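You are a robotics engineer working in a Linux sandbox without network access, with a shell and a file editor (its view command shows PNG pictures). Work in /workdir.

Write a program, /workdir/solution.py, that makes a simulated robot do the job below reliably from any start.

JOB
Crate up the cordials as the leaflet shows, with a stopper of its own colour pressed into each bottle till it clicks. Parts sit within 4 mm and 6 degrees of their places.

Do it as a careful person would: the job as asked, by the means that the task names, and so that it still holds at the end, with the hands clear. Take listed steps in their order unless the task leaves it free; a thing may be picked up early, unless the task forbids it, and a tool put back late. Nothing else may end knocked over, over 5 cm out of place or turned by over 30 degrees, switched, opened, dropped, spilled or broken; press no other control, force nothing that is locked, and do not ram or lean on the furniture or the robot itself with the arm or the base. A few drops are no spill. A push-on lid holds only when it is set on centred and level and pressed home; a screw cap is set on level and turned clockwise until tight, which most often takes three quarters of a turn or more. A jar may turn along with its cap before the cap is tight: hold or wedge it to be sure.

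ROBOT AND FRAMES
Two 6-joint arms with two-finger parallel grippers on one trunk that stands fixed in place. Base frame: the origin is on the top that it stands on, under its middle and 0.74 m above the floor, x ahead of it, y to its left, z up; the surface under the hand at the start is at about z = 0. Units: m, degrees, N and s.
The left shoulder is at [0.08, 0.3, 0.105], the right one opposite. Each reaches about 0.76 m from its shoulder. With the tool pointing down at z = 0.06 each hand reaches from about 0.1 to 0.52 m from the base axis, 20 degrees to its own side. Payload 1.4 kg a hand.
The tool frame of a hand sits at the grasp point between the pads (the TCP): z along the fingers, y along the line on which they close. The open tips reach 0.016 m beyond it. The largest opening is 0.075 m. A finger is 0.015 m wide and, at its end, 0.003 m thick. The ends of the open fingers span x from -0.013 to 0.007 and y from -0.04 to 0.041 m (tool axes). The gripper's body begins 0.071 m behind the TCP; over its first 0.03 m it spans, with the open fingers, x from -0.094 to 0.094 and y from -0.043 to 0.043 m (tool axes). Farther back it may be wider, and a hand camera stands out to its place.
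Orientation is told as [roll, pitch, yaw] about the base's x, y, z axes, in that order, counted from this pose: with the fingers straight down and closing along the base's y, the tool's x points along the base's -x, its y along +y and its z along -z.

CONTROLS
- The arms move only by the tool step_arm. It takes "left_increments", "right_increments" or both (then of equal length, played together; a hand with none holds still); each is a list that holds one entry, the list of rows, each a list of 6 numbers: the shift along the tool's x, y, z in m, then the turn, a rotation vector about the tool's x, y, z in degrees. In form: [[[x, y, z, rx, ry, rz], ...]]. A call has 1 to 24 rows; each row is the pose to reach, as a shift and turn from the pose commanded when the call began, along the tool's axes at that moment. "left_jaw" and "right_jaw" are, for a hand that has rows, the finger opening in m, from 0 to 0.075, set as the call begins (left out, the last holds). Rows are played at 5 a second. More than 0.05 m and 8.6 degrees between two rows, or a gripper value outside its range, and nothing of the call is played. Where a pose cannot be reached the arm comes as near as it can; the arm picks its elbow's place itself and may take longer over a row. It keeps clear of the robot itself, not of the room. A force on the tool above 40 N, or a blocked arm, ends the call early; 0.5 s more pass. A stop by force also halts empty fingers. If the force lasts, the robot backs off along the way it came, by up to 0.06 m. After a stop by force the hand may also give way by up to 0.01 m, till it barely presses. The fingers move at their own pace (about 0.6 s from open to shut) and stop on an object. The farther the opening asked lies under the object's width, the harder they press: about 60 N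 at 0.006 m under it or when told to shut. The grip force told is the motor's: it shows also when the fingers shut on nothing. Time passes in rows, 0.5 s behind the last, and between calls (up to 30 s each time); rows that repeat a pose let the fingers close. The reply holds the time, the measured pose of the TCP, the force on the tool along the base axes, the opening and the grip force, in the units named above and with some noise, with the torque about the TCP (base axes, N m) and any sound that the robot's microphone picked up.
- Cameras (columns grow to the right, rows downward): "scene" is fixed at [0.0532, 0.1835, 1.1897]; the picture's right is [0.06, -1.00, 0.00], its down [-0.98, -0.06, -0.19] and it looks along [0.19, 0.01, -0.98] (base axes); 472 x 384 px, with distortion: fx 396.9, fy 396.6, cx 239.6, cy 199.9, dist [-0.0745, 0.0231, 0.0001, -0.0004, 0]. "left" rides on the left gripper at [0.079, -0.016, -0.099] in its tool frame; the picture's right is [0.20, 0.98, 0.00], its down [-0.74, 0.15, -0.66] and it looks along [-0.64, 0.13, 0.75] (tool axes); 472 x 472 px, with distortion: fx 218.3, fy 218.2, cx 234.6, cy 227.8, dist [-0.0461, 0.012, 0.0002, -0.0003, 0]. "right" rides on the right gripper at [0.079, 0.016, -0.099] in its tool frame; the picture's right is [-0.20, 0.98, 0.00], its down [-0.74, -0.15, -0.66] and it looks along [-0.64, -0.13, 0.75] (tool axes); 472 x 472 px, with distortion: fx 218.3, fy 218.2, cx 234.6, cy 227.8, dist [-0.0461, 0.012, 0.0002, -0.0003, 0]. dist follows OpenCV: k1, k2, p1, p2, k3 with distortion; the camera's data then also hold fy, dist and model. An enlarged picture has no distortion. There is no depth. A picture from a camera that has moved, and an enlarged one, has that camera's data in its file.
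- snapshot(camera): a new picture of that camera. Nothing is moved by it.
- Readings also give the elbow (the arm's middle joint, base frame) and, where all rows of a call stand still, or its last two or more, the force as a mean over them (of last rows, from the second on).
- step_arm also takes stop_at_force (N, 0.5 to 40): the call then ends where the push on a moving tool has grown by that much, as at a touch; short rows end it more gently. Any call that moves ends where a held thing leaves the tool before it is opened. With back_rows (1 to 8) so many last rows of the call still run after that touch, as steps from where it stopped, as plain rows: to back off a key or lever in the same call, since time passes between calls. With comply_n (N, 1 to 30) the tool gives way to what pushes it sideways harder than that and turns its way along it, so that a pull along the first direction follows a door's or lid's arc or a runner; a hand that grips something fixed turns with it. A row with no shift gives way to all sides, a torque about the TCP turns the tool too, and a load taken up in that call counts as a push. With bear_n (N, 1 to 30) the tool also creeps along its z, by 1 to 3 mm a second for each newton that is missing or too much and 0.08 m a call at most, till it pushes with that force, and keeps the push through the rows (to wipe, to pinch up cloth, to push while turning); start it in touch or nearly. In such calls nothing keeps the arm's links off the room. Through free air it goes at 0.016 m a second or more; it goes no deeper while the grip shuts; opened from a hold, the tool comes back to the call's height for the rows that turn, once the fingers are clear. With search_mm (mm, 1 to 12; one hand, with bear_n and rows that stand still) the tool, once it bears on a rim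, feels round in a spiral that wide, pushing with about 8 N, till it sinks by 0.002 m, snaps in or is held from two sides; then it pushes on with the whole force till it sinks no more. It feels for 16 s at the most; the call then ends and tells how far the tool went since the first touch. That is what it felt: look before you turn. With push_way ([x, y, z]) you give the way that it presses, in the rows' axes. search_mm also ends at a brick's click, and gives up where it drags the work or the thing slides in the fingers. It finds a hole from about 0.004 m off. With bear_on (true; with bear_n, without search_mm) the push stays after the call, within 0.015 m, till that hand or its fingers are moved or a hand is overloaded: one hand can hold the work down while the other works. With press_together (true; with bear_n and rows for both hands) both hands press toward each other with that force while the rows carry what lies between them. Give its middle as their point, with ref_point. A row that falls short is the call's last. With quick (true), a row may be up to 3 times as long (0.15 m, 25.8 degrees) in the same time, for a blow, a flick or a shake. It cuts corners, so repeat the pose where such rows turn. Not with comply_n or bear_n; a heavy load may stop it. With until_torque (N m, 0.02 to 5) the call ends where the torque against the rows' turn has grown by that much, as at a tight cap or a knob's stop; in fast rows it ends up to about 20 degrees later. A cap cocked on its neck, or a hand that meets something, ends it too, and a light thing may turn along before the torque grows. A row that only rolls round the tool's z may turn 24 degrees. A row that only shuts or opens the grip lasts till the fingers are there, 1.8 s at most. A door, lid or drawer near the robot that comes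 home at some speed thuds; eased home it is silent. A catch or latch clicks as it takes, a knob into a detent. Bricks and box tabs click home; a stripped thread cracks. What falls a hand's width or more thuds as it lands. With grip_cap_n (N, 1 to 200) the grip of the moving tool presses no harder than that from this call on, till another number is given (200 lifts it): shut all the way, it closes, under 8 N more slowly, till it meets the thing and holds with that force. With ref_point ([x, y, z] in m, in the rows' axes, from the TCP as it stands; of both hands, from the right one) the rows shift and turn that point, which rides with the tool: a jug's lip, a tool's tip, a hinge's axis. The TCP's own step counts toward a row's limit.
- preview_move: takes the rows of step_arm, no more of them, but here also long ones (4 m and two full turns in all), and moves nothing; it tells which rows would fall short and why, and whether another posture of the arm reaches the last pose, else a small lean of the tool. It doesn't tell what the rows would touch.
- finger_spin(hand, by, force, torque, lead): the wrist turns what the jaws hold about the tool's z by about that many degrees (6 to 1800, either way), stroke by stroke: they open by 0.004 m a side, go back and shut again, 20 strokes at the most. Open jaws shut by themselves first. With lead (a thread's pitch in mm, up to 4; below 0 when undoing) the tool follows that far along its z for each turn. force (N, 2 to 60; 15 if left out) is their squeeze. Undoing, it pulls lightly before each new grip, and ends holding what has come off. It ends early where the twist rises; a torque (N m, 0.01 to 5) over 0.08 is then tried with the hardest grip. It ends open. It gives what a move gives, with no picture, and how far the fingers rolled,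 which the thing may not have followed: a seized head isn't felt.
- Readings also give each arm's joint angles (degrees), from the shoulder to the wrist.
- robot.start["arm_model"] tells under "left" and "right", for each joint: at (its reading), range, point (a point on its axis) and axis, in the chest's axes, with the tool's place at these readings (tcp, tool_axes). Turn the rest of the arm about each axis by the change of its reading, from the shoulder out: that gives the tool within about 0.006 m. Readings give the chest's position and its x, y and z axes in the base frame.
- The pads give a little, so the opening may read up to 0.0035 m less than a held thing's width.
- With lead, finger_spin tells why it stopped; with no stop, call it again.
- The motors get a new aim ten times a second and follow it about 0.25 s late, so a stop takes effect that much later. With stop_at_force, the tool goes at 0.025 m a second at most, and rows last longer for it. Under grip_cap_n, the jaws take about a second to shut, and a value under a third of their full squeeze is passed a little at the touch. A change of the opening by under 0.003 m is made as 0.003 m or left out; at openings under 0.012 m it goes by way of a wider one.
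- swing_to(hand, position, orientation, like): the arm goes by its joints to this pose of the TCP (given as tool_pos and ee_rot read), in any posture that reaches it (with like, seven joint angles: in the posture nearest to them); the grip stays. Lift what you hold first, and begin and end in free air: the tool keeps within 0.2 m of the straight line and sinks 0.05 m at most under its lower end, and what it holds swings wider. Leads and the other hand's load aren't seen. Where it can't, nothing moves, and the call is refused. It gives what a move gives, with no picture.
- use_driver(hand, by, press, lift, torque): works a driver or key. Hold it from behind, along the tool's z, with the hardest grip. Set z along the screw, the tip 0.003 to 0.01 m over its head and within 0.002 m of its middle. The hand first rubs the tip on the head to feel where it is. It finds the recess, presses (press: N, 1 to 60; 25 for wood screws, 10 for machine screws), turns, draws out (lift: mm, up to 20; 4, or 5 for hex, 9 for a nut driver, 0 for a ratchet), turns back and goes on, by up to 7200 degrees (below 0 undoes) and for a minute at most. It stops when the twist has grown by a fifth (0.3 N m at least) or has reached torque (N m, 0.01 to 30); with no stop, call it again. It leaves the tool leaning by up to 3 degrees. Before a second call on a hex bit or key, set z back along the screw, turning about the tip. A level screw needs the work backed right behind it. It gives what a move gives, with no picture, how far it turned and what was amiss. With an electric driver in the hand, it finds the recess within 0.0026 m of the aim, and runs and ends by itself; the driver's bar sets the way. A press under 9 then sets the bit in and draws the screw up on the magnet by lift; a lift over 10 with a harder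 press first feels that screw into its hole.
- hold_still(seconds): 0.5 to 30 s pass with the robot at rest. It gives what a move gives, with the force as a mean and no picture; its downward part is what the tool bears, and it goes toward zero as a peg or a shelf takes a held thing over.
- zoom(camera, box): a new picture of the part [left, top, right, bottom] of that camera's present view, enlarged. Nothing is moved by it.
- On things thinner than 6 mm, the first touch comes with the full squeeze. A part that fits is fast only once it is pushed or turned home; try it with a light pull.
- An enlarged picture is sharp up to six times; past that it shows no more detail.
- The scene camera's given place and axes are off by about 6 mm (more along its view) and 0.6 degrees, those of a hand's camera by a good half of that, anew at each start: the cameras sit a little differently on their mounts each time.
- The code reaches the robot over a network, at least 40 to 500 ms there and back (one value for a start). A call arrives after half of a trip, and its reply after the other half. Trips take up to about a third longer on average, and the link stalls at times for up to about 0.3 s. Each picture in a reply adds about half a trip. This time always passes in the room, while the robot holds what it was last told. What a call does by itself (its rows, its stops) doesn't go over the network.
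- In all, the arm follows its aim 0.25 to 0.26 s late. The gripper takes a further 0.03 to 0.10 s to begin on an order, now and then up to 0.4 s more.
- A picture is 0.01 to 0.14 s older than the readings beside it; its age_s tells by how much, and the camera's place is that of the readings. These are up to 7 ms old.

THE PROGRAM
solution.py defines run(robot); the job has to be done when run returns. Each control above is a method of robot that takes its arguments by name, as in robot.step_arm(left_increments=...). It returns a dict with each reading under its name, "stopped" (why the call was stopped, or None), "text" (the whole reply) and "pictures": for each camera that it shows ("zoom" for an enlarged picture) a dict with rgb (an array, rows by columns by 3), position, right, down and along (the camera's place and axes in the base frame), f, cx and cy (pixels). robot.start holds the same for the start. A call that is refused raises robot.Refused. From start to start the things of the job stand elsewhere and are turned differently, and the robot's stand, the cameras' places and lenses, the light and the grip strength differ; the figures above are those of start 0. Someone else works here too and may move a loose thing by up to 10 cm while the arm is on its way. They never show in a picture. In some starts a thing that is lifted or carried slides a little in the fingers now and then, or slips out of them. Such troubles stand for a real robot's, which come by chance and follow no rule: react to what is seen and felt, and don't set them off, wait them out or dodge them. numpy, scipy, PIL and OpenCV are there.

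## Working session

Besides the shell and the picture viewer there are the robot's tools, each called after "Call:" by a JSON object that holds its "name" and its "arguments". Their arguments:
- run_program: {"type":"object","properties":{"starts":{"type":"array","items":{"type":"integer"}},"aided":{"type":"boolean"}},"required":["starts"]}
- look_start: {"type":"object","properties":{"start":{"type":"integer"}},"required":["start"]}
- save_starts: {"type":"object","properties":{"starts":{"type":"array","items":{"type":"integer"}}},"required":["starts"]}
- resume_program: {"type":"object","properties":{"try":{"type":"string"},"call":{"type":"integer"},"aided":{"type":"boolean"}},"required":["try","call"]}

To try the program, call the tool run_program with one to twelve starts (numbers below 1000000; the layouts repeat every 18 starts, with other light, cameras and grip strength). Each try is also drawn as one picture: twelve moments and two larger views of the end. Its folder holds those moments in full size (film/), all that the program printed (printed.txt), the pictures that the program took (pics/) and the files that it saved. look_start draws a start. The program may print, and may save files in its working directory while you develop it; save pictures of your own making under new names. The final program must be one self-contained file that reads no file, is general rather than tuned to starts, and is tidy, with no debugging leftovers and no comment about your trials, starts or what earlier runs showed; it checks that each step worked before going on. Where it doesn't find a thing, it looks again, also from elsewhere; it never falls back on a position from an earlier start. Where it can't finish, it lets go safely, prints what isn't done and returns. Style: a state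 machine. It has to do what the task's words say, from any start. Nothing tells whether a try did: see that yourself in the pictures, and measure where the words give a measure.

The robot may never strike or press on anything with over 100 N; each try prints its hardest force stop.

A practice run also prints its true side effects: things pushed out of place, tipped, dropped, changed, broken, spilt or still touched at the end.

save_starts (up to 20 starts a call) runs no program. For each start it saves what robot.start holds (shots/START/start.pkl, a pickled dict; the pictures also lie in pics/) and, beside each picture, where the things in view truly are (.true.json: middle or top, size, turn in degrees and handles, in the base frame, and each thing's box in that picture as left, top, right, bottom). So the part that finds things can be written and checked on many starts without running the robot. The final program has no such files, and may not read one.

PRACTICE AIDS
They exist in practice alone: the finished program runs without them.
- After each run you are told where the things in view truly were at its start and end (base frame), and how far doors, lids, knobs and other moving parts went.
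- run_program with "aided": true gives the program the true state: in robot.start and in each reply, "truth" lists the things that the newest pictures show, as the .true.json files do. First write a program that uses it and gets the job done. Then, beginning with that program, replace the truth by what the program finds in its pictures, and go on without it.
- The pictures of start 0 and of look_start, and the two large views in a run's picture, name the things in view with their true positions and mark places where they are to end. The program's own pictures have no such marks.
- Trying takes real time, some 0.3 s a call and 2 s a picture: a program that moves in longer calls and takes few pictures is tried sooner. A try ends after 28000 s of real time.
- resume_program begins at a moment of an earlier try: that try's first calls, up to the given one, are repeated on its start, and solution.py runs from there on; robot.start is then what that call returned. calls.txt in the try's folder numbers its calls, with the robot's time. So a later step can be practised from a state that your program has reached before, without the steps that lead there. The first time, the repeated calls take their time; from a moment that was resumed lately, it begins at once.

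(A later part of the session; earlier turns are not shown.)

```bash
cd /workdir; cat src/shapes.py src/belief.py
```

```text
from kin import *

# ---------------------------------------------------------------- shapes
# An edge is an array of samples. Each holds a point, the tangent, a direction across the edge, and the way
# that the colour (log RGB) changes in that direction; a change of zero stands for any.

ANY = np.zeros(3)
LIGHTER, WHITER = unit([1, 1, 1.2]), unit([0.3, 0.5, 1])
HUES = {"plum": unit([0.1, -1, 0.6]), "apple": unit([0.2, 0.55, -1]), "rhubarb": unit([0.7, -1, 0.3])}


class Solid:
    """The convex hull of some corners."""

    def __init__(self, corners):
        planes = np.unique(ConvexHull(corners).equations.round(6), axis=0)
        self.corners, self.normals, self.offsets = np.array(corners), planes[:, :3], planes[:, 3]

    def distance(self, X):
        return (self.normals @ X.T + self.offsets[:, None]).max(0)

    def hides(self, eye, X, margin):
        a = (self.normals @ eye + self.offsets - margin)[:, None]
        b = self.normals @ X.T + (self.offsets - margin)[:, None]
        t = a / np.where(np.abs(a - b) < 1e-12, 1e-12, a - b)
        return np.where(a > 0, np.where(b > 0, 2, t), 0).max(0) < np.where((a <= 0) & (b > 0), t, 1).min(0)


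def corners(xs, ys, zs):
    return np.array([(x, y, z) for x in xs for y in ys for z in zs], float)


def box(xs, ys, zs):
    return Solid(corners(xs, ys, zs))


def circle(radius, z, angles):
    return np.c_[radius * np.cos(angles), radius * np.sin(angles), np.full(len(angles), z)]


def steps(a, b, step):
    """Points from a to b, both included, no farther apart than the step."""
    a, b = np.asarray(a, float), np.asarray(b, float)
    return np.linspace(a, b, int(np.ceil(np.linalg.norm(b - a) / step - 1e-9)) + 1)


def line_edge(a, b, step, across=ANY, change=ANY):
    a, b = np.asarray(a, float), np.asarray(b, float)
    n = int(np.clip(round(norm(b - a) / step), 1, 60))
    edge = np.empty((n, 12))
    edge[:, :3] = a + ((np.arange(n) + 0.5) / n)[:, None] * (b - a)
    edge[:, 3:] = np.concatenate([unit(b - a), across, change])
    return edge


def ring_edge(radius, z, angles, across, change):
    out = circle(1, 0, angles)
    return np.c_[circle(radius, z, angles), circle(1, 0, angles + np.pi / 2),
                 out * across[0] + UP * across[1], np.tile(change, (len(angles), 1))]


def frame_edges(x, y, z, step, inward):
    """A level rectangle that is lighter on its inner side (1), its outer side (-1) or either (0)."""
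    P = np.array([(-x, -y, z), (x, -y, z), (x, y, z), (-x, y, z)])
    return [line_edge(a, b, step, inward * np.cross(UP, unit(b - a)), LIGHTER * abs(inward))
            for a, b in zip(P, np.roll(P, -1, 0))]


def upright_edges(x, y, bottom, top, eye, step):
    """Those upright corners of a box that are on its outline."""
    return [line_edge((i * x, j * y, bottom), (i * x, j * y, top), step)
            for i in (-1, 1) for j in (-1, 1) if (eye[0] * i > x) != (eye[1] * j > y)]


class Shape:
    """Solids for occlusion and collision, and the edges seen from an eye. The origin is under the middle."""
    solids, height, radius = (), 0.0, 0.0

    def marks(self, step):
        """The level edges that it can be found by, wherever it is seen from."""
        return []

    def edges(self, eye, step):
        return self.marks(step)

    def distance(self, X):
        return np.min([solid.distance(X) for solid in self.solids], 0)

    def hides(self, eye, X, margin):
        return np.any([solid.hides(eye, X, margin) for solid in self.solids], 0)


class Crate(Shape):
    outer, inner, height, floor, radius = (0.0965, 0.065), (0.0865, 0.057), 0.074, 0.01, 0.123
    pitch, row = 0.059, 0.0295

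    def __init__(self):
        (L, W), (l, w), top = self.outer, self.inner, (0, self.height)
        self.solids = [box((-L, L), (s * w, s * W), top) for s in (-1, 1)]
        self.solids += [box((s * l, s * L), (-W, W), top) for s in (-1, 1)]

    def marks(self, step):
        return frame_edges(*self.outer, self.height, step, 1) + frame_edges(*self.inner, self.height, step, -1)

    def edges(self, eye, step):
        return self.marks(step) + upright_edges(*self.outer, 0.005, self.height, eye, step)


class Rack(Shape):
    half, floor, height, radius, pitch = (0.095, 0.066), 0.012, 0.026, 0.117, 0.05

    def __init__(self):
        L, W = self.half
        self.solids = [box((-L, L), (-W, W), (0, self.floor))]
        self.solids += [box((-L, L), k * self.pitch + s * np.array([0.0028, 0.0088]), (self.floor, self.height))
                        for k in (-1, 0, 1) for s in (-1, 1)]

    def marks(self, step):
        return frame_edges(*self.half, self.floor, step, 0)


class Divider(Shape):
    height, half_thickness, half_slot, slot_end, mass = 0.086, 0.002, 0.0026, 0.0415, 0.04

    def __init__(self, length, slots, slots_up):
        self.half, self.radius = length / 2, np.hypot(length, self.height) / 2
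        h, H, s, end = self.half, self.height, self.half_slot, self.slot_end
        self.solids = [box((-h, h), (-self.half_thickness, self.half_thickness), (0, H))]
        slotted = [(h, H)]
        for x in sorted(slots, reverse=True):
            slotted += [(x + s + 0.003, H), (x + s, H - 0.004), (x + s, end),
                        (x - s, end), (x - s, H - 0.004), (x - s - 0.003, H)]
        outline = np.array(slotted + [(-h, H), (-h, 0), (h, 0)])
        self.outline = outline if slots_up else (outline * [1, -1] + [0, H])[::-1]
        self.balls = np.array([(x, 0, z, 0.002) for x in steps(0.002 - h, h - 0.002, 0.014)
                               for z in steps(0.002, H - 0.002, 0.017)])

    def marks(self, step):
        return frame_edges(self.half, self.half_thickness, self.height, step, 1)

    def edges(self, eye, step):
        t, found = self.half_thickness, []
        for a, b in zip(self.outline, np.roll(self.outline, -1, 0)):
            if norm(b - a) < 0.01:
                continue
            out = unit([b[1] - a[1], 0, a[0] - b[0]])
            rim_seen = out @ (eye - [a[0], 0, a[1]]) > 0
            for side in (-1, 1):
                face_seen = eye[1] * side > t
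                if rim_seen or face_seen:
                    change = LIGHTER if face_seen and rim_seen and out[2] > 0.9 else ANY
                    across = out - [0, side, 0] if change is LIGHTER else ANY
                    found.append(line_edge((a[0], side * t, a[1]), (b[0], side * t, b[1]), step, across, change))
        return found


class Block(Shape):
    half, height, radius, pitch, hole = (0.145, 0.02), 0.018, 0.147, 0.048, 0.0098

    def __init__(self):
        L, W = self.half
        self.solids = [box((-L, L), (-W, W), (0, self.height))]

    def marks(self, step):
        hole = ring_edge(self.hole, self.height, np.arange(8) * np.pi / 4, (1, 0), LIGHTER)
        holes = [hole + np.eye(12)[0] * self.pitch * k for k in np.arange(6) - 2.5]
        return frame_edges(*self.half, self.height, step, 1) + holes


class Leaflet(Shape):
    """A board that faces along -x and leans back on a prop."""
    half, height, radius, front, ridge, back = 0.2103, 0.2663, 0.27, -0.0972, 0.0507, 0.0965

    def __init__(self):
        self.solids = [Solid([(x, y, z) for x, z in ((self.front, 0), (self.ridge, self.height), (self.back, 0))
                              for y in (-self.half, self.half)])]

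    def marks(self, step):
        """Its front edge, and spots of paper on its face: these have no tangent."""
        spots = [(self.front + (self.ridge - self.front) * z / self.height, y, z, *np.zeros(9))
                 for z in (0.01, 0.12, 0.24) for y in steps(0.015 - self.half, self.half - 0.015, 0.04)]
        return [self.edges(None, step)[0], np.array(spots)]

    def edges(self, eye, step):
        P = np.array([(self.front, -self.half, 0.0007), (self.front, self.half, 0.0007),
                      (self.ridge, self.half, self.height), (self.ridge, -self.half, self.height)])
        return [line_edge(a, b, step, P.mean(0) - (a + b) / 2, WHITER) for a, b in zip(P, np.roll(P, -1, 0))]


class Turned(Shape):
    """A body of revolution. The profile runs from the bottom up: radius, height, and the paint of the face above."""

    def __init__(self, profile, hulls, hue):
        self.profile, self.paints = np.array([p[:2] for p in profile]), [p[2] for p in profile]
        self.hue, self.height = hue, self.profile[:, 1].max()
        self.radius = np.hypot(self.height / 2, self.profile[:, 0].max())
        around = np.arange(14) * np.pi / 7
        self.solids = [Solid(np.concatenate([circle(r, z, around) for r, z in hull])) for hull in hulls]
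        rise = np.diff(self.profile, axis=0)
        self.normals = unit(np.c_[rise[:, 1], -rise[:, 0]])
        self.patches = np.concatenate([self.band_patches(k) for k, paint in enumerate(self.paints)
                                       if paint in ("colour", "white")])

    def band_patches(self, k):
        """Samples of a painted face: point, normal times area, and 1 where it is white."""
        angles = (np.arange(10) + k / 2) * np.pi / 5
        (r, z), (nr, nz) = self.profile[k:k + 2].mean(0), self.normals[k]
        area = norm(self.profile[k + 1] - self.profile[k]) * r * np.pi / 5
        return np.c_[circle(r, z, angles), circle(nr, nz, angles) * area, np.full(10, self.paints[k] == "white")]

    def contrast(self, paint, beside=None):
        """How the colour changes on to a paint from the one beside it, or from the background."""
        if paint in ("glass", "bore", "plug"):
            return -self.hue if beside == "colour" else ANY
        if paint == "white":
            return unit(0.5 * WHITER - self.hue) if beside == "colour" else WHITER
        if paint == "colour":
            return self.hue if beside in (None, paint) else -self.contrast(beside, paint)
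        return None

    def edges(self, eye, step):
        bearing, away, found = np.arctan2(eye[1], eye[0]), max(np.hypot(eye[0], eye[1]), 1e-6), []
        for k, (nr, nz) in enumerate(self.normals):
            (r0, z0), (r1, z1) = self.profile[k:k + 2]
            change = self.contrast(self.paints[k])
            cosine = (nr * r0 - nz * (eye[2] - z0)) / (nr * away + 1e-12)
            if change is not None and abs(cosine) < 0.97 and z1 - z0 > 0.004:
                for a in bearing + np.arccos(cosine) * np.array([-1, 1]):
                    c, s = np.cos(a), np.sin(a)
                    found.append(line_edge((r0 * c, r0 * s, z0), (r1 * c, r1 * s, z1), step,
                                           (-nr * c, -nr * s, -nz), change))
            if k:
                found += self.ring_edges(k, bearing, away, eye[2], step)
        return found

    def ring_edges(self, k, bearing, away, level, step):
        r, z = self.profile[k]
        n = int(np.clip(2 * np.pi * r / step, 10, 48))
        angles = (np.arange(n) + 0.5) * 2 * np.pi / n
        facing = self.normals[k - 1:k + 1] @ np.array([away * np.cos(angles) - r, np.full(n, level - z)])
        below, above = facing / np.hypot(away, level - z)
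        lower, upper = self.paints[k - 1:k + 1]
        inward = -self.normals[k - 1:k + 1].sum(0)
        rise = np.array([inward[1], -inward[0]])
        both = (below > 0.25) & (above > 0.25) & bool(lower and upper and lower != upper)
        cases = [((below > 0) & (above < 0), inward, self.contrast(lower)),
                 ((above > 0) & (below < 0), inward, self.contrast(upper)),
                 (both, rise, self.contrast(upper, lower) if both.any() else None)]
        return [ring_edge(r, z, bearing + angles[seen], across, change)
                for seen, across, change in cases if change is not None and seen.any()]


class Bottle(Turned):
    mass, body, neck, lip = 0.25, 0.026, 0.013, 0.0142
    rests = (np.eye(4), pose((0, 0, 0.026)) @ turn(1, np.pi / 2) @ pose((0, 0, -0.0825)))

    def __init__(self, flavour):
        profile = [(0, 0, None), (0.026, 0, None), (0.026, 0.025, "colour"), (0.0262, 0.053, "white"),
                   (0.0262, 0.086, "colour"), (0.0261, 0.097, "colour"), (0.0235, 0.111, "colour"),
                   (0.0158, 0.127, None), (0.013, 0.136, "glass"), (0.013, 0.157, None), (0.0142, 0.158, "glass"),
                   (0.0142, 0.164, "glass"), (0.0132, 0.165, "glass"), (0.0095, 0.165, "bore"), (0.0095, 0.163, None)]
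        hulls = [[(0.0262, 0), (0.0262, 0.097), (0.0235, 0.111), (0.012, 0.136)], [(0.014, 0.128), (0.014, 0.165)]]
        super().__init__(profile, hulls, HUES[flavour])
        self.balls = np.r_[[(0, 0, z, 0.027) for z in (0.026, 0.045, 0.064, 0.083, 0.102)],
                           [(0, 0, 0.125, 0.018), (0, 0, 0.15, 0.015)],
                           np.c_[circle(0.02, 0.006, np.arange(10) * np.pi / 5), np.full(10, 0.006)]]


class Stopper(Turned):
    mass, plug, head = 0.008, 0.015, 0.015
    rests = (np.eye(4), *(pose((0, 0, z)) @ turn(1, tilt * DEG) @ pose((0, 0, -0.0145))
                          for z, tilt in ((0.013, 64), (0.015, 90), (0.0145, 180))))

    def __init__(self, flavour):
        profile = [(0, 0, "plug"), (0.007, 0, "plug"), (0.0092, 0.0025, "plug"), (0.0092, 0.0146, "colour"),
                   (0.015, 0.0146, "colour"), (0.015, 0.027, "colour"), (0.013, 0.029, "colour"),
                   (0.007, 0.029, "colour"), (0, 0.029, None)]
        hulls = [[(0.007, 0), (0.0092, 0.0025), (0.0092, 0.015)], [(0.015, 0.015), (0.015, 0.027), (0.013, 0.029)]]
        super().__init__(profile, hulls, HUES[flavour])
        self.balls = np.r_[[(0, 0, 0.009, 0.009)], np.c_[circle(0.008, 0.022, np.arange(6) * np.pi / 3), np.full(6, 0.007)]]
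from shapes import *

# ---------------------------------------------------------------- what is believed
# One Kalman filter holds the errors of the arms and cameras and the poses of all things.


class Belief:
    SIZE = 210

    def __init__(self):
        self.covariance, self.estimates = np.zeros((self.SIZE, self.SIZE)), []

    def values(self):
        return [e.value for e in self.estimates]

    def shift(self, values, change):
        """Sets every estimate to its entry in values plus its part of the change."""
        for e, value in zip(self.estimates, values):
            e.value = value + change[e.rows] if value.ndim == 1 else value @ twist(change[e.rows])


class Estimate:
    """Six numbers of the filter: a vector, or a pose whose error is counted in its own frame."""

    def __init__(self, belief, value, sigmas):
        self.belief, self.rows = belief, slice(6 * len(belief.estimates), 6 * len(belief.estimates) + 6)
        belief.estimates.append(self)
        self.reset(value, sigmas)

    def fade(self, kept):
        self.belief.covariance[self.rows] *= kept
        self.belief.covariance[:, self.rows] *= kept

    def loosen(self, sigmas, frame=np.eye(4)):
        A = adjoint(frame) * sigmas
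        self.belief.covariance[self.rows, self.rows] += A @ A.T

    def reset(self, value, sigmas, frame=np.eye(4)):
        self.value = np.array(value, float)
        self.fade(0)
        self.loosen(sigmas, frame)

    def mounted(self, T=np.eye(4), jacobian=None):
        """This pose on top of another, and how it moves (in the base frame) with the filter's errors."""
        T = T @ self.value
        jacobian = np.zeros((6, Belief.SIZE)) if jacobian is None else jacobian.copy()
        jacobian[:, self.rows] += adjoint(T)
        return T, jacobian


class Thing:
    """A thing of the job. Its pose is counted from what bears it: the table (None), another thing or an arm."""

    def __init__(self, belief, kind, shape, flavour=None):
        self.kind, self.shape, self.flavour = kind, shape, flavour
        self.name = f"{flavour} {kind}" if flavour else kind
        self.place, self.bearer, self.found = Estimate(belief, np.eye(4), 0), None, False

    @property
    def known(self):
        return self.found and (self.bearer is None or self.bearer.known)

    def rides_on(self, other):
        return self is other or isinstance(self.bearer, Thing) and self.bearer.rides_on(other)

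    def frame(self):
        return self.place.mounted(*self.bearer.frame()) if self.bearer else self.place.mounted()

    @property
    def pose(self):
        return self.bearer.pose @ self.place.value if self.bearer else self.place.value

    @property
    def middle(self):
        return apply(self.pose, UP * self.shape.height / 2)

    def put(self, T, sigmas, bearer=None, about=None):
        """Takes a new pose; the sigmas are counted in the frame `about`, else level, where the thing rests."""
        about = pose(apply(T, UP * self.shape.height / 2 * (T[2, 2] < 0.9))) if about is None else about
        self.place.reset(inv(bearer.pose) @ T if bearer else T, sigmas, inv(T) @ about)
        self.bearer, self.found = bearer, True


class Arm:
    """Where an arm truly is, given what its motors read."""
    FLEX = np.radians([0, 0.03, 0.19, 0.25, 0.9, 0])
    PLAY = np.radians([0.13, 0.02, 0.01, 0.02, 0.05, 0.08])
    WOBBLE = spread(0.0004, 0.08 * DEG)
    known = True

    def __init__(self, belief, hand, start):
        self.hand, self.nominal_foot = hand, flat_pose(0.06, 0.3 * SIDE[hand])
        tool = pose(start[hand + "_tool_pos"], from_rpy(start[hand + "_ee_rot"]))
        self.nominal_mount = inv(tool) @ camera_pose(start["pictures"][hand])
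        self.foot = Estimate(belief, self.nominal_foot, np.array([0.006, 0.006, 0.003, 0.012, 0.012, 0.002]))
        self.zero = Estimate(belief, np.zeros(6), np.radians([1.5, 1.5, 2, 2.5, 3, 2.5]))
        self.flex = Estimate(belief, self.FLEX, self.FLEX * 0.5)
        self.play = Estimate(belief, self.PLAY, self.PLAY * 0.4)
        self.wobble = Estimate(belief, np.eye(4), self.WOBBLE)
        self.mount = Estimate(belief, self.nominal_mount, spread(0.0035, 0.35 * DEG))
        self.reading, self.trail = inverse(self.nominal_foot, tool), np.zeros(6)
        self.jaw, self.load, self.payload = start[hand + "_grip_width"], None, 0.0

    def take_reading(self, q):
        change = q - self.reading
        self.trail = np.clip(self.trail + change / self.PLAY, -1, 1)
        kept = np.exp(-np.abs(change).max() / 0.3)
        self.wobble.value = twist(untwist(self.wobble.value) * kept)
        self.wobble.fade(kept)
        self.wobble.loosen(self.WOBBLE * np.sqrt(1 - kept ** 2))
        self.reading = q

    def payload_torques(self, frames):
        if self.load is None:
            return np.zeros(6)
        middle = apply(frames[6] @ self.load.place.value, UP * self.load.shape.height * 0.4)
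        return joint_torques(frames, middle, -9.81 * self.load.shape.mass * UP)

    def torques(self, q):
        frames = link_frames(self.nominal_foot, q + self.zero.value)
        return weight_torques(frames) + self.payload_torques(frames)

    def bent(self, q):
        """The true joint angles at a reading."""
        return q + self.zero.value + self.flex.value * self.torques(q) - self.play.value * self.trail

    def unbent(self, joints):
        """The reading at which the true joint angles are these."""
        q = joints - self.zero.value
        return q + joints - self.bent(q)

    @property
    def joints(self):
        return self.bent(self.reading)

    @property
    def pose(self):
        return forward(self.foot.value, self.joints) @ self.wobble.value

    def frame(self):
        foot, jacobian = self.foot.mounted()
        frames = link_frames(foot, self.joints)
        twists = joint_twists(frames)
        jacobian[:, self.zero.rows] = twists
        jacobian[:, self.flex.rows] = twists * self.torques(self.reading)
        jacobian[:, self.play.rows] = -twists * self.trail
        return self.wobble.mounted(frames[6], jacobian)

    def balls(self):
        frames = link_frames(self.foot.value, self.joints)
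        frames[6] = frames[6] @ self.wobble.value
        return arm_balls(frames, hand_balls(self.hand, self.jaw))

    def camera(self):
        return self.mount.mounted(*self.frame())


def camera_pose(picture):
    return pose(picture["position"], orthonormal(np.array([picture[k] for k in ("right", "down", "along")]).T))
```

```bash
cd /workdir; cat src/vision.py src/space.py src/rig.py
```

```text
from belief import *

# ---------------------------------------------------------------- fitting the belief to a picture


class View:
    """A picture, with the function that gives its camera's pose."""

    def __init__(self, picture, camera):
        self.rgb, self.camera = picture["rgb"], camera
        self.focal = np.array([picture["f"], picture.get("fy", picture["f"])])
        self.centre = np.array([picture["cx"], picture["cy"]])
        self.bulge = picture["dist"][:2] if picture.get("dist") is not None else (0, 0)
        self.size = np.array(self.rgb.shape[1::-1])
        self.log = np.log(self.rgb.astype(np.float32) + 20)

    def project(self, Y):
        """Pixels of points in the camera's frame."""
        xy = Y[..., :2] / np.maximum(Y[..., 2:], 1e-3)
        r2 = np.minimum((xy ** 2).sum(-1, keepdims=True), 3)
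        return xy * (1 + self.bulge[0] * r2 + self.bulge[1] * r2 * r2) * self.focal + self.centre

    def pixels(self, X):
        return self.project(apply(inv(self.camera()[0]), X))

    def rays(self, uv):
        """Directions in the base frame through these pixels."""
        xy = bent = (uv - self.centre) / self.focal
        for _ in range(4):
            r2 = (xy ** 2).sum(-1, keepdims=True)
            xy = bent / (1 + self.bulge[0] * r2 + self.bulge[1] * r2 * r2)
        return np.c_[xy, np.ones(len(xy))] @ self.camera()[0][:3, :3].T

    def shows(self, uv, border=0):
        return ((uv >= border) & (uv <= self.size - 1 - border)).all(-1)


def behind_balls(eye, X, balls):
    """Which points are hidden from the eye by any of the balls (x, y, z, radius)."""
    centres, radii = balls[:, :3] - eye, balls[:, 3]
    apart = norm(centres) > radii + 0.005
    centres, radii = centres[apart], radii[apart]
    depth = norm(X - eye)
    along = np.clip(unit(X - eye) @ centres.T, 0, depth[:, None])
    gaps = (centres ** 2).sum(1) - 2 * along * (unit(X - eye) @ centres.T) + along ** 2
    return (gaps < radii ** 2).any(1)


def hidden(eye, X, things, balls, owner=None):
    covered = behind_balls(eye, X, balls)
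    rays = unit(X - eye)
    for thing in things:
        to_middle = thing.middle - eye
        near = ~covered & (to_middle @ to_middle - (rays @ to_middle) ** 2 < (thing.shape.radius + 0.005) ** 2)
        if near.any():
            back = inv(thing.pose)
            margin = -0.0007 if thing is owner else 0.001
            covered[near] = thing.shape.hides(apply(back, eye), apply(back, X[near]), margin)
    return covered


class Outline:
    """The samples of one thing's edges that a view should show."""
    SPACING = 8

    def __init__(self, view, thing, things, balls):
        self.view, self.thing = view, thing
        C, T = view.camera()[0], thing.pose
        self.scale = view.focal[0] / max(norm(thing.middle - C[:3, 3]), 0.05)
        edges = thing.shape.edges(apply(inv(T), C[:3, 3]), self.SPACING / self.scale)
        self.samples = np.concatenate(edges + [np.zeros((0, 12))])
        self.edge = np.repeat(np.arange(len(edges)), [len(e) for e in edges])
        X = apply(T, self.samples[:, :3])
        Y = apply(inv(C), X)
        seen = (Y[:, 2] > 0.02) & view.shows(view.project(Y), 5)
        if seen.any():
            seen[seen] = ~hidden(C[:3, 3], X[seen], things, balls, thing)
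        self.samples, self.edge = self.samples[seen], self.edge[seen]

    def linearise(self, C, camera_jacobian):
        """Finds pixels and normals, and how they shift with the thing's own small motion against the camera."""
        T, jacobian = self.thing.frame()
        self.from_errors = adjoint(inv(T)) @ (jacobian - camera_jacobian)
        M, X = inv(C) @ T, self.samples[:, :3]
        Y = apply(M, X)
        self.uv = self.view.project(Y)
        G = (self.view.project(Y[:, None] + 1e-5 * M[:3, :3].T) - self.uv[:, None]) / 1e-5
        tangent = unit(np.einsum("nji,nj->ni", G, self.samples[:, 3:6]))
        self.normal = np.c_[-tangent[:, 1], tangent[:, 0]]
        g = np.einsum("nji,ni->nj", G, self.normal)
        flip = np.where((g * self.samples[:, 6:9]).sum(1) < 0, -1, 1)[:, None]
        self.normal, g = self.normal * flip, g * flip
        self.slopes = np.c_[g, np.cross(X, g)]

    def strengths(self, reach):
        """How well the picture shows each sample's edge at every half pixel along its normal."""
        offsets, beside = np.arange(-reach - 5, reach + 5.1, 0.5), np.array([-2.5, -0.8, 0.8, 2.5])
        tangent = self.normal[:, ::-1] * [1, -1]
        uv = self.uv[:, None, None] + offsets[:, None, None] * self.normal[:, None, None]
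        uv = (uv + beside[:, None] * tangent[:, None, None]).astype(np.float32).reshape(len(self.uv), -1, 2)
        colour = cv2.remap(self.view.log, uv, None, cv2.INTER_LINEAR, borderMode=cv2.BORDER_REPLICATE)
        colour = colour.reshape(len(uv), len(offsets), len(beside), 3).mean(2)
        fine = 2 * ndimage.gaussian_filter1d(colour, 1.6, axis=1, order=1)
        sharp = fine - 2 * ndimage.gaussian_filter1d(colour.mean(2, keepdims=True), 6, axis=1, order=1)
        change = self.samples[:, None, 9:]
        signed = np.minimum((fine * change).sum(-1), (sharp * change).sum(-1))
        unsigned = 0.7 * norm(sharp) * ((fine * sharp).sum(-1) > 0)
        return np.where(change.any(-1), np.maximum(signed, 0), unsigned)[:, 10:-10]

    def match(self, window):
        """Finds the edge near each sample: its offset in pixels and how far it can be trusted."""
        strength, window = self.strengths(5), window * (1 + 0.00025 * min(self.scale, 5000))
        offsets = np.arange(-4.5, 4.6, 0.5)
        before, at, after = strength[:, :-2], strength[:, 1:-1], strength[:, 2:]
        merit = np.sqrt(at) * np.exp(-0.5 * (offsets / window) ** 2) * ((at > before) & (at >= after))
        pick = np.arange(len(at)), merit.argmax(1)
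        a, b, c = before[pick], at[pick] * (merit[pick] > 0), after[pick]
        self.offset = offsets[pick[1]] + np.clip(0.25 * (a - c) / np.minimum(a - 2 * b + c, -1e-9), -0.25, 0.25)
        self.trust = b * b / (b * b + 0.02 ** 2) / (1 + (self.offset / window) ** 2) ** 2

    def information(self):
        """Normal equations of the matches. The samples of one edge share a bias, so they count for less."""
        shared = 0.25 ** 2 + (0.00012 * self.scale) ** 2
        weight = self.trust / (0.35 ** 2 + shared * np.bincount(self.edge, self.trust)[self.edge])
        return self.slopes.T @ (self.slopes * weight[:, None]), self.slopes.T @ (weight * self.offset)

    @property
    def support(self):
        return self.trust.mean() if len(self.edge) else 0.0


def stacked(outlines, view):
    C, jacobian = view.camera()
    for outline in outlines:
        outline.linearise(C, jacobian)
    return np.concatenate([outline.from_errors for outline in outlines])


def coarse_change(belief, view, outlines, rng):
    """Searches the likely errors for those that bring the most samples on to edges."""
    A = stacked(outlines, view)
    variances, axes = np.linalg.eigh(A @ belief.covariance @ A.T)
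    sigmas = np.sqrt(np.maximum(variances, 1e-14))
    shifts = np.concatenate([o.slopes @ (axes * sigmas)[6 * k:6 * k + 6] for k, o in enumerate(outlines)])
    effects, ways = np.linalg.eigh(shifts.T @ shifts / len(shifts))
    ways = ways[:, effects > 0.4 ** 2][:, -9:]
    if not ways.size:
        return np.zeros(Belief.SIZE)
    shifts = shifts @ ways
    extent, count = np.sqrt((shifts ** 2).sum(1).mean()), ways.shape[1]
    reach = int(np.clip(3.5 * extent, 6, 70))
    strength = np.concatenate([o.strengths(reach) for o in outlines])
    strength = strength / (strength + 0.05)
    rows = np.arange(len(shifts)) * strength.shape[1]
    tries = np.r_[np.zeros((1, count)), rng.normal(size=(min(2500, int(300 * extent) + 200), count)) * 1.2]
    for blur in [b for b in (8, 5.6, 4, 2.8, 2, 1.4, 1, 0.7) if b < max(extent * 0.6, 1.1)]:
        soft = ndimage.gaussian_filter1d(strength, 2 * blur, axis=1, mode="constant").ravel()
        places = np.clip(((tries @ shifts.T + reach) * 2 + 0.5).astype(int), 0, strength.shape[1] - 1)
        best = tries[np.argsort(0.001 * (tries ** 2).sum(1) - soft[places + rows].mean(1))[:40]]
        scatter = np.linalg.cholesky(np.linalg.inv(2 * np.eye(count) + 4 * shifts.T @ shifts / len(rows) / blur ** 2))
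        tries = np.r_[best, best[(40 * rng.random(500) ** 2).astype(int)] + rng.normal(size=(500, count)) @ scatter.T]
    return belief.covariance @ A.T @ (axes / sigmas) @ ways @ best[0]


def fit_view(belief, view, wanted, things, balls, rng, search=True):
    """Corrects the belief so that the wanted things match the view. Returns their outlines, with their support."""
    def outlines_now():
        covering = balls()
        return [o for o in (Outline(view, t, things, covering) for t in wanted) if len(o.edge) >= 6]

    before, change = belief.values(), np.zeros(Belief.SIZE)
    outlines = outlines_now()
    if outlines and search:
        change = coarse_change(belief, view, outlines, rng)
        belief.shift(before, change)
        outlines = outlines_now()
    used, gain = outlines, None
    for window in (2, 1.5, 1.2, 1) if outlines else ():
        stacked(outlines, view)
        for outline in outlines:
            outline.match(window)
        used = [o for o in outlines if o.support > (0.25 if window < 1.3 else 0.1)]
        if not used:
            break
        A = np.concatenate([o.from_errors for o in used])
        H, g = np.zeros((len(A), len(A))), np.zeros(len(A))
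        for k, outline in enumerate(used):
            H[6 * k:6 * k + 6, 6 * k:6 * k + 6], g[6 * k:6 * k + 6] = outline.information()
        PA = belief.covariance @ A.T
        gain = np.linalg.solve((np.eye(len(A)) + H @ A @ PA).T, PA.T).T
        change = gain @ (g + H @ A @ change)
        belief.shift(before, change)
    if used:
        covariance = belief.covariance - gain @ H @ PA.T
        belief.covariance = (covariance + covariance.T) / 2
    else:
        belief.shift(before, np.zeros(Belief.SIZE))
    return outlines
from vision import *

# ---------------------------------------------------------------- free space and routes

LEVERS = np.array([0.55, 0.55, 0.45, 0.27, 0.22, 0.16])
LINK_COUNT = sum(len(balls) for balls in LINK_BALLS)
BASE_COUNT = len(LINK_BALLS[0]) + len(LINK_BALLS[1])


def travel(change):
    """Roughly how far the hand goes for a change of the joint angles."""
    return norm(change * LEVERS)


def ball_gaps(a, b):
    """Least gap of each of the balls a to any of the balls b."""
    squares = (a[..., :3] ** 2).sum(-1)[..., None] + (b[..., :3] ** 2).sum(-1)[..., None, :]
    squares = squares - 2 * a[..., :3] @ np.swapaxes(b[..., :3], -1, -2)
    return (np.sqrt(np.maximum(squares, 0)) - b[..., None, :, 3]).min(-1) - a[..., 3]


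class Space:
    """Where one arm can go among the things and the rest of the robot. Postures are true joint angles."""
    NEAR, LINK_SLACK, ROBOT_SLACK = 0.03, 0.005, 0.01

    def __init__(self, arm, things, robot_balls, far_x, floor=0.0):
        self.foot, self.robot_balls, self.far_x, self.floor = arm.foot.value, robot_balls, far_x, floor
        error = arm.joints - arm.reading
        self.low, self.high = LOWEST + error + 1.5 * DEG, HIGHEST + error - 1.5 * DEG
        self.obstacles = [(t.shape, t.pose) for t in things]

    def solve(self, T):
        q = inverse(self.foot, T)
        return np.where(((q >= self.low) & (q <= self.high)).all(-1)[..., None], q, np.nan)

    def slack(self, q):
        """Angle left to the nearest joint limit."""
        return np.minimum(q - self.low, self.high - q).min(-1)

    def clearance(self, Q, on_tool, extra=()):
        """Least distance to anything for each posture, up to NEAR; extra holds more shapes with their poses."""
        if len(Q) > 400:
            return np.concatenate([self.clearance(Q[k:k + 400], on_tool, extra) for k in range(0, len(Q), 400)])
        balls = arm_balls(link_frames(self.foot, Q), on_tool)
        balls[:, :LINK_COUNT, 3] += self.LINK_SLACK
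        least = np.full(len(Q), self.NEAR)
        moving = balls[:, BASE_COUNT:]
        least = np.minimum(least, (moving[..., 2] - moving[..., 3]).min(1) - self.floor)
        least = np.minimum(least, self.far_x - (moving[..., 0] + moving[..., 3]).max(1))
        bulky = balls[:, np.r_[np.ones(LINK_COUNT, bool), (on_tool[:, 3] > 0.008) | (np.arange(len(on_tool)) % 4 == 0)]]
        least = np.minimum(least, ball_gaps(bulky[:, LINK_COUNT:], balls[:, :BASE_COUNT]).min(1))
        lowest, highest = bulky[..., :3].min((0, 1)) - 0.16, bulky[..., :3].max((0, 1)) + 0.16
        near = ((self.robot_balls[:, :3] > lowest) & (self.robot_balls[:, :3] < highest)).all(1)
        if near.any():
            least = np.minimum(least, ball_gaps(bulky, self.robot_balls[near]).min(1) - self.ROBOT_SLACK)
        owner, flat = np.repeat(np.arange(len(Q)), balls.shape[1]), balls.reshape(-1, 4)
        low = flat[:, 2] - flat[:, 3] < Leaflet.height + self.NEAR
        owner, (x, y, z, radius) = owner[low], flat[low].T.copy()
        for shape, T in self.obstacles + list(extra):
            mx, my, mz = apply(T, UP * shape.height / 2)
            near = np.flatnonzero((x - mx) ** 2 + (y - my) ** 2 + (z - mz) ** 2 < (radius + shape.radius + self.NEAR) ** 2)
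            if len(near):
                local = apply(inv(T), np.c_[x[near], y[near], z[near]])
                np.minimum.at(least, owner[near], shape.distance(local) - radius[near])
        return least


class Router:
    """Finds a route between two postures (RRT-connect). It may be as tight near its ends as the ends are."""

    def __init__(self, space, on_tool, rng, upright=None, margin=0.018):
        self.space, self.on_tool, self.rng, self.upright, self.margin = space, on_tool, rng, upright, margin

    def free(self, Q):
        tool = forward(self.space.foot, Q)
        needed = np.full(len(Q), self.margin)
        for place, room in self.ends:
            needed = np.minimum(needed, room - 0.001 + 0.2 * np.maximum(norm(tool[:, :3, 3] - place) - 0.005, 0))
        free = self.space.clearance(Q, self.on_tool) >= needed
        return free if self.upright is None else free & (tool[:, 2, :3] @ self.upright > np.cos(20 * DEG))

    def advance(self, a, b):
        """The farthest free posture on the line from a to b, and whether that is b."""
        Q = np.linspace(a, b, int(travel(b - a) / 0.012) + 2)[1:]
        free = self.free(Q)
        if free.all():
            return b, True
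        return (Q[free.argmin() - 2] if free.argmin() > 1 else None), False

    def waypoints(self, start, goal):
        """Free postures at random, with the tool turned much as it is at either end."""
        n, ends = 500, forward(self.space.foot, np.array([start, goal]))
        T = ends[self.rng.integers(2, size=n)]
        places = ends[0, :3, 3] + self.rng.random((n, 1)) * (ends[1, :3, 3] - ends[0, :3, 3])
        places = np.where(self.rng.random((n, 1)) < 0.5, places, T[:, :3, 3])
        places += self.rng.normal(size=(n, 3)) * self.rng.uniform(0.01, 0.14, (n, 1)) + UP * 0.04
        T = pose(places) @ turn(2, self.rng.normal(size=n) * 0.5) @ pose(R=T[:, :3, :3])
        Q = self.space.solve(T @ turn(1, self.rng.normal(size=n) * (0.35 if self.upright is None else 0.12)))
        Q = Q[~np.isnan(Q[:, 0])]
        return Q[self.free(Q)] if len(Q) else Q

    def route(self, start, goal, effort=240):
        ends = np.array([start, goal])
        self.ends = list(zip(forward(self.space.foot, ends)[:, :3, 3], self.space.clearance(ends, self.on_tool)))
        if self.advance(start, goal)[1]:
            return ends
        trees, pool = ([[start]], [[goal]]), []
        for attempt in range(effort):
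            pool = pool or list(self.waypoints(start, goal)[:60]) or [(start + goal) / 2]
            near = self.grow(trees[attempt % 2], pool.pop())
            far = self.grow(trees[1 - attempt % 2], near[-1]) if near else None
            if far and np.array_equal(far[-1], near[-1]):
                path = near + far[-2::-1]
                return self.shorten(path[::-1] if attempt % 2 else path)
        return None

    def grow(self, tree, target):
        """A tree is a list of branches, each from the root on. Returns the new branch toward the target."""
        branch = tree[travel(np.array([b[-1] for b in tree]) - target).argmin()]
        reached = self.advance(branch[-1], target)[0]
        if reached is None:
            return None
        tree.append(branch + [reached])
        return tree[-1]

    def shorten(self, path):
        for _ in range(25):
            if len(path) < 3:
                break
            i, j = np.sort(self.rng.choice(len(path) - 1, 2, replace=False))
            a, b = (path[k] + max(0, min(1, self.rng.uniform(-0.3, 1.3))) * (path[k + 1] - path[k]) for k in (i, j))
            if self.advance(a, b)[1]:
                path = path[:i + 1] + [a, b] + path[j + 1:]
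                path = [q for k, q in enumerate(path) if k == 0 or travel(q - path[k - 1]) > 1e-9]
from space import *

# ---------------------------------------------------------------- driving the arms


class Trouble(Exception):
    """A step did not work as meant."""


class Drive(Arm):
    """Moves an arm. A joint trails its aim by its friction, so the aim runs that far ahead of where it should be."""
    FRICTION = np.radians([0.25, 0.65, 0.55, 0.6, 0.42, 0.38])
    STIFFNESS = np.array([80, 80, 80, 10, 10, 10.0])

    def __init__(self, rig, hand):
        super().__init__(rig.belief, hand, rig.robot.start)
        self.rig, self.aim, self.way, self.bias = rig, self.reading.copy(), np.zeros(6), np.zeros(6)

    def read(self, reply):
        T = pose(reply[self.hand + "_tool_pos"], from_rpy(reply[self.hand + "_ee_rot"]))
        q = inverse(self.nominal_foot, T)
        if np.isnan(q).any():
            q = np.radians((np.delete(reply[self.hand + "_joint angles"], 2) - READING_ZERO) * READING_SIGN[self.hand])
        self.take_reading(q)
        self.jaw, self.force = reply[self.hand + "_grip_width"], np.array(reply[self.hand + "_ft_force"])

    def sag(self, q):
        """How far the aim must lie off a reading to bear the load."""
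        return -self.payload_torques(link_frames(self.nominal_foot, q)) / self.STIFFNESS

    def send(self, aims, jaw=None, **options):
        """Plays one row for each aim, and tells whether all of them were played."""
        while len(aims):
            rows = [untwist(T) for T in inv(forward(self.nominal_foot, self.aim)) @ forward(self.nominal_foot, np.array(aims[:24]))]
            count = next((k for k, row in enumerate(rows) if norm(row[3:]) > 2.4), len(rows))
            rows = [[float(v) for v in np.r_[row[:3], row[3:] / DEG]] for row in rows[:count]]
            grip = {} if jaw is None else {self.hand + "_jaw": float(jaw)}
            for aim in aims[:count]:
                self.trail = np.where(np.abs(aims[count - 1] - aim) > 1.5 * DEG, np.sign(aims[count - 1] - aim), self.trail)
            reply = self.rig.call("step_arm", **{self.hand + "_increments": [rows]}, **grip, **options)
            self.aim, aims, jaw = aims[count - 1], aims[count:], None
            if reply["stopped"] or "out of reach" in reply["text"]:
                self.resume()
                return False
        return True

    def resume(self):
        """Makes the aim known again, by sending the arm to where it is."""
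        self.swing(self.reading + self.sag(self.reading))

    def swing(self, aim):
        aim = np.clip(aim, LOWEST - 0.1 * (LOWEST < -100 * DEG), HIGHEST)
        T, like = forward(self.nominal_foot, aim), aim / DEG * READING_SIGN[self.hand] + READING_ZERO
        self.rig.call("swing_to", hand=self.hand, position=[float(v) for v in T[:3, 3]], orientation=to_rpy(T[:3, :3]),
                      like=[float(v) for v in np.insert(like, 2, 0)])
        self.aim, self.way, self.bias = aim, np.zeros(6), np.zeros(6)

    def aims_for(self, readings):
        """The aims that bring the motors through these readings."""
        aims, last = [], self.reading
        for q in readings:
            moves = np.abs(q - last) > 0.04 * DEG
            self.way, last = np.where(moves, np.sign(q - last), self.way), np.where(moves, q, last)
            aims.append(np.clip(q + self.sag(q) + self.bias + self.way * self.FRICTION, LOWEST, HIGHEST))
        return aims

    @property
    def lag(self):
        """How far the aim lies beyond the reading, apart from what friction and load explain."""
        return self.aim - self.reading - self.sag(self.reading) - self.way * self.FRICTION

    def follow(self, path, stride=0.035, jaw=None, **options):
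        """Goes along a path of true postures, gently at both ends and by at most the stride in a row."""
        lengths = np.r_[0, np.cumsum(np.maximum(travel(np.diff(path, axis=0)), 1e-9))]
        count = int(np.ceil(lengths[-1] / stride + 0.5))
        shares = np.convolve(np.r_[np.ones(count)], [0.25, 0.5, 0.25]) if count > 1 else np.array([0.7, 0.3])
        marks = np.unique(np.r_[np.cumsum(shares) / shares.sum() * lengths[-1], lengths[1:-1]])
        postures = np.array([np.interp(marks, lengths, joint) for joint in np.transpose(path)]).T
        aims = self.within_row_limits(self.aims_for([self.unbent(q) for q in postures]))
        return self.send(aims + aims[-1:], jaw, **options)

    def within_row_limits(self, aims):
        rows, last = [], self.aim
        for aim in aims:
            step = untwist(inv(forward(self.nominal_foot, last)) @ forward(self.nominal_foot, aim))
            rows += list(np.linspace(last, aim, int(max(norm(step[:3]) / 0.045, norm(step[3:]) / (7.5 * DEG))) + 2)[1:])
            last = aim
        return rows

    def posture_for(self, T):
        return inverse(self.foot.value, T @ inv(self.wobble.value))

    def glide(self, T, stride=0.012, **options):
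        """Takes the tool along a straight line to a pose."""
        start = self.pose
        step = untwist(inv(start) @ T)
        shares = np.linspace(0, 1, int(norm(step[:3]) / 0.02) + 2)
        path = self.posture_for(start @ np.array([twist(step * share) for share in shares]))
        if np.isnan(path).any():
            raise Trouble(f"the {self.hand} arm is too short")
        return self.follow(path, stride, **options)

    def miss(self, T, point):
        """How far a point that rides on the tool is from where it would be with the tool at T."""
        return apply(self.pose, point) - apply(T, point)

    def settle(self, T, points=np.zeros((1, 3)), tolerance=0.0007, tries=5):
        """Corrects the aim till these points on the tool are where they should be. Height counts for less."""
        for _ in range(tries):
            if norm(self.miss(T, points) * [1, 1, 0.5]).max() < tolerance:
                return True
            self.bias = self.lag
            aim = self.aims_for([self.unbent(self.posture_for(T))])
            self.send(self.within_row_limits(aim) + aim)
        return norm(self.miss(T, points) * [1, 1, 0.5]).max() < tolerance

    def grip(self, jaw, rows=4, **options):
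        self.send([self.aim] * rows, jaw, **options)


class Rig:
    """The robot: both arms, the cameras, and the things that they have found."""

    def __init__(self, robot):
        self.robot, self.belief, self.rng = robot, Belief(), np.random.default_rng(0)
        self.arms = {hand: Drive(self, hand) for hand in HANDS}
        self.lenses = {name: View(robot.start["pictures"][name], None) for name in HANDS + ("scene",)}
        self.scene = Estimate(self.belief, camera_pose(robot.start["pictures"]["scene"]),
                              np.array([0.006, 0.006, 0.01, 0.011, 0.011, 0.011]))
        for name, lens in self.lenses.items():
            lens.camera = self.arms[name].camera if name in HANDS else self.scene.mounted
        self.things, self.heard = [], ""

    def call(self, name, **arguments):
        reply = getattr(self.robot, name)(**arguments)
        if "left_tool_pos" in reply:
            for arm in self.arms.values():
                arm.read(reply)
        self.heard += "".join(line for line in reply["text"].splitlines() if "sound" in line or "click" in line)
        return reply

    def balls(self):
        return np.concatenate([arm.balls() for arm in self.arms.values()] + [POLE_BALLS])

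    def known(self):
        return [thing for thing in self.things if thing.known]

    def picture(self, name, middle=None, half=None):
        """A view from a camera: whole, or enlarged about a pixel."""
        lens = self.lenses[name]
        if middle is None:
            picture = self.call("snapshot", camera=name)["pictures"][name]
        else:
            half = min(max(half, lens.size[0] / 12), lens.size[0] / 2) * lens.size / lens.size[0]
            middle = np.clip(middle, half, lens.size - half)
            frame = [int(round(v)) for v in np.r_[middle - half, middle + half]]
            picture = self.call("zoom", camera=name, box=frame)["pictures"]["zoom"]
        if name in HANDS:
            arm = self.arms[name]
            q = inverse(arm.nominal_foot, camera_pose(picture) @ inv(arm.nominal_mount))
            arm.take_reading(np.where(np.isnan(q), arm.reading, q))
        return View(picture, lens.camera)

    def picture_of(self, name, points):
        """A view from a camera, enlarged to just hold these points."""
        lens = self.lenses[name]
        uv = np.clip(lens.pixels(points), 0, lens.size)
        half = ((uv.max(0) - uv.min(0)) * lens.size[0] / lens.size).max() / 2 + 4
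        return self.picture(name) if half > lens.size[0] * 0.42 else self.picture(name, (uv.max(0) + uv.min(0)) / 2, half)

    def fit(self, view, wanted=None, search=True):
        outlines = fit_view(self.belief, view, wanted or self.known(), self.known(), self.balls, self.rng, search)
        return {outline.thing: outline for outline in outlines}
```

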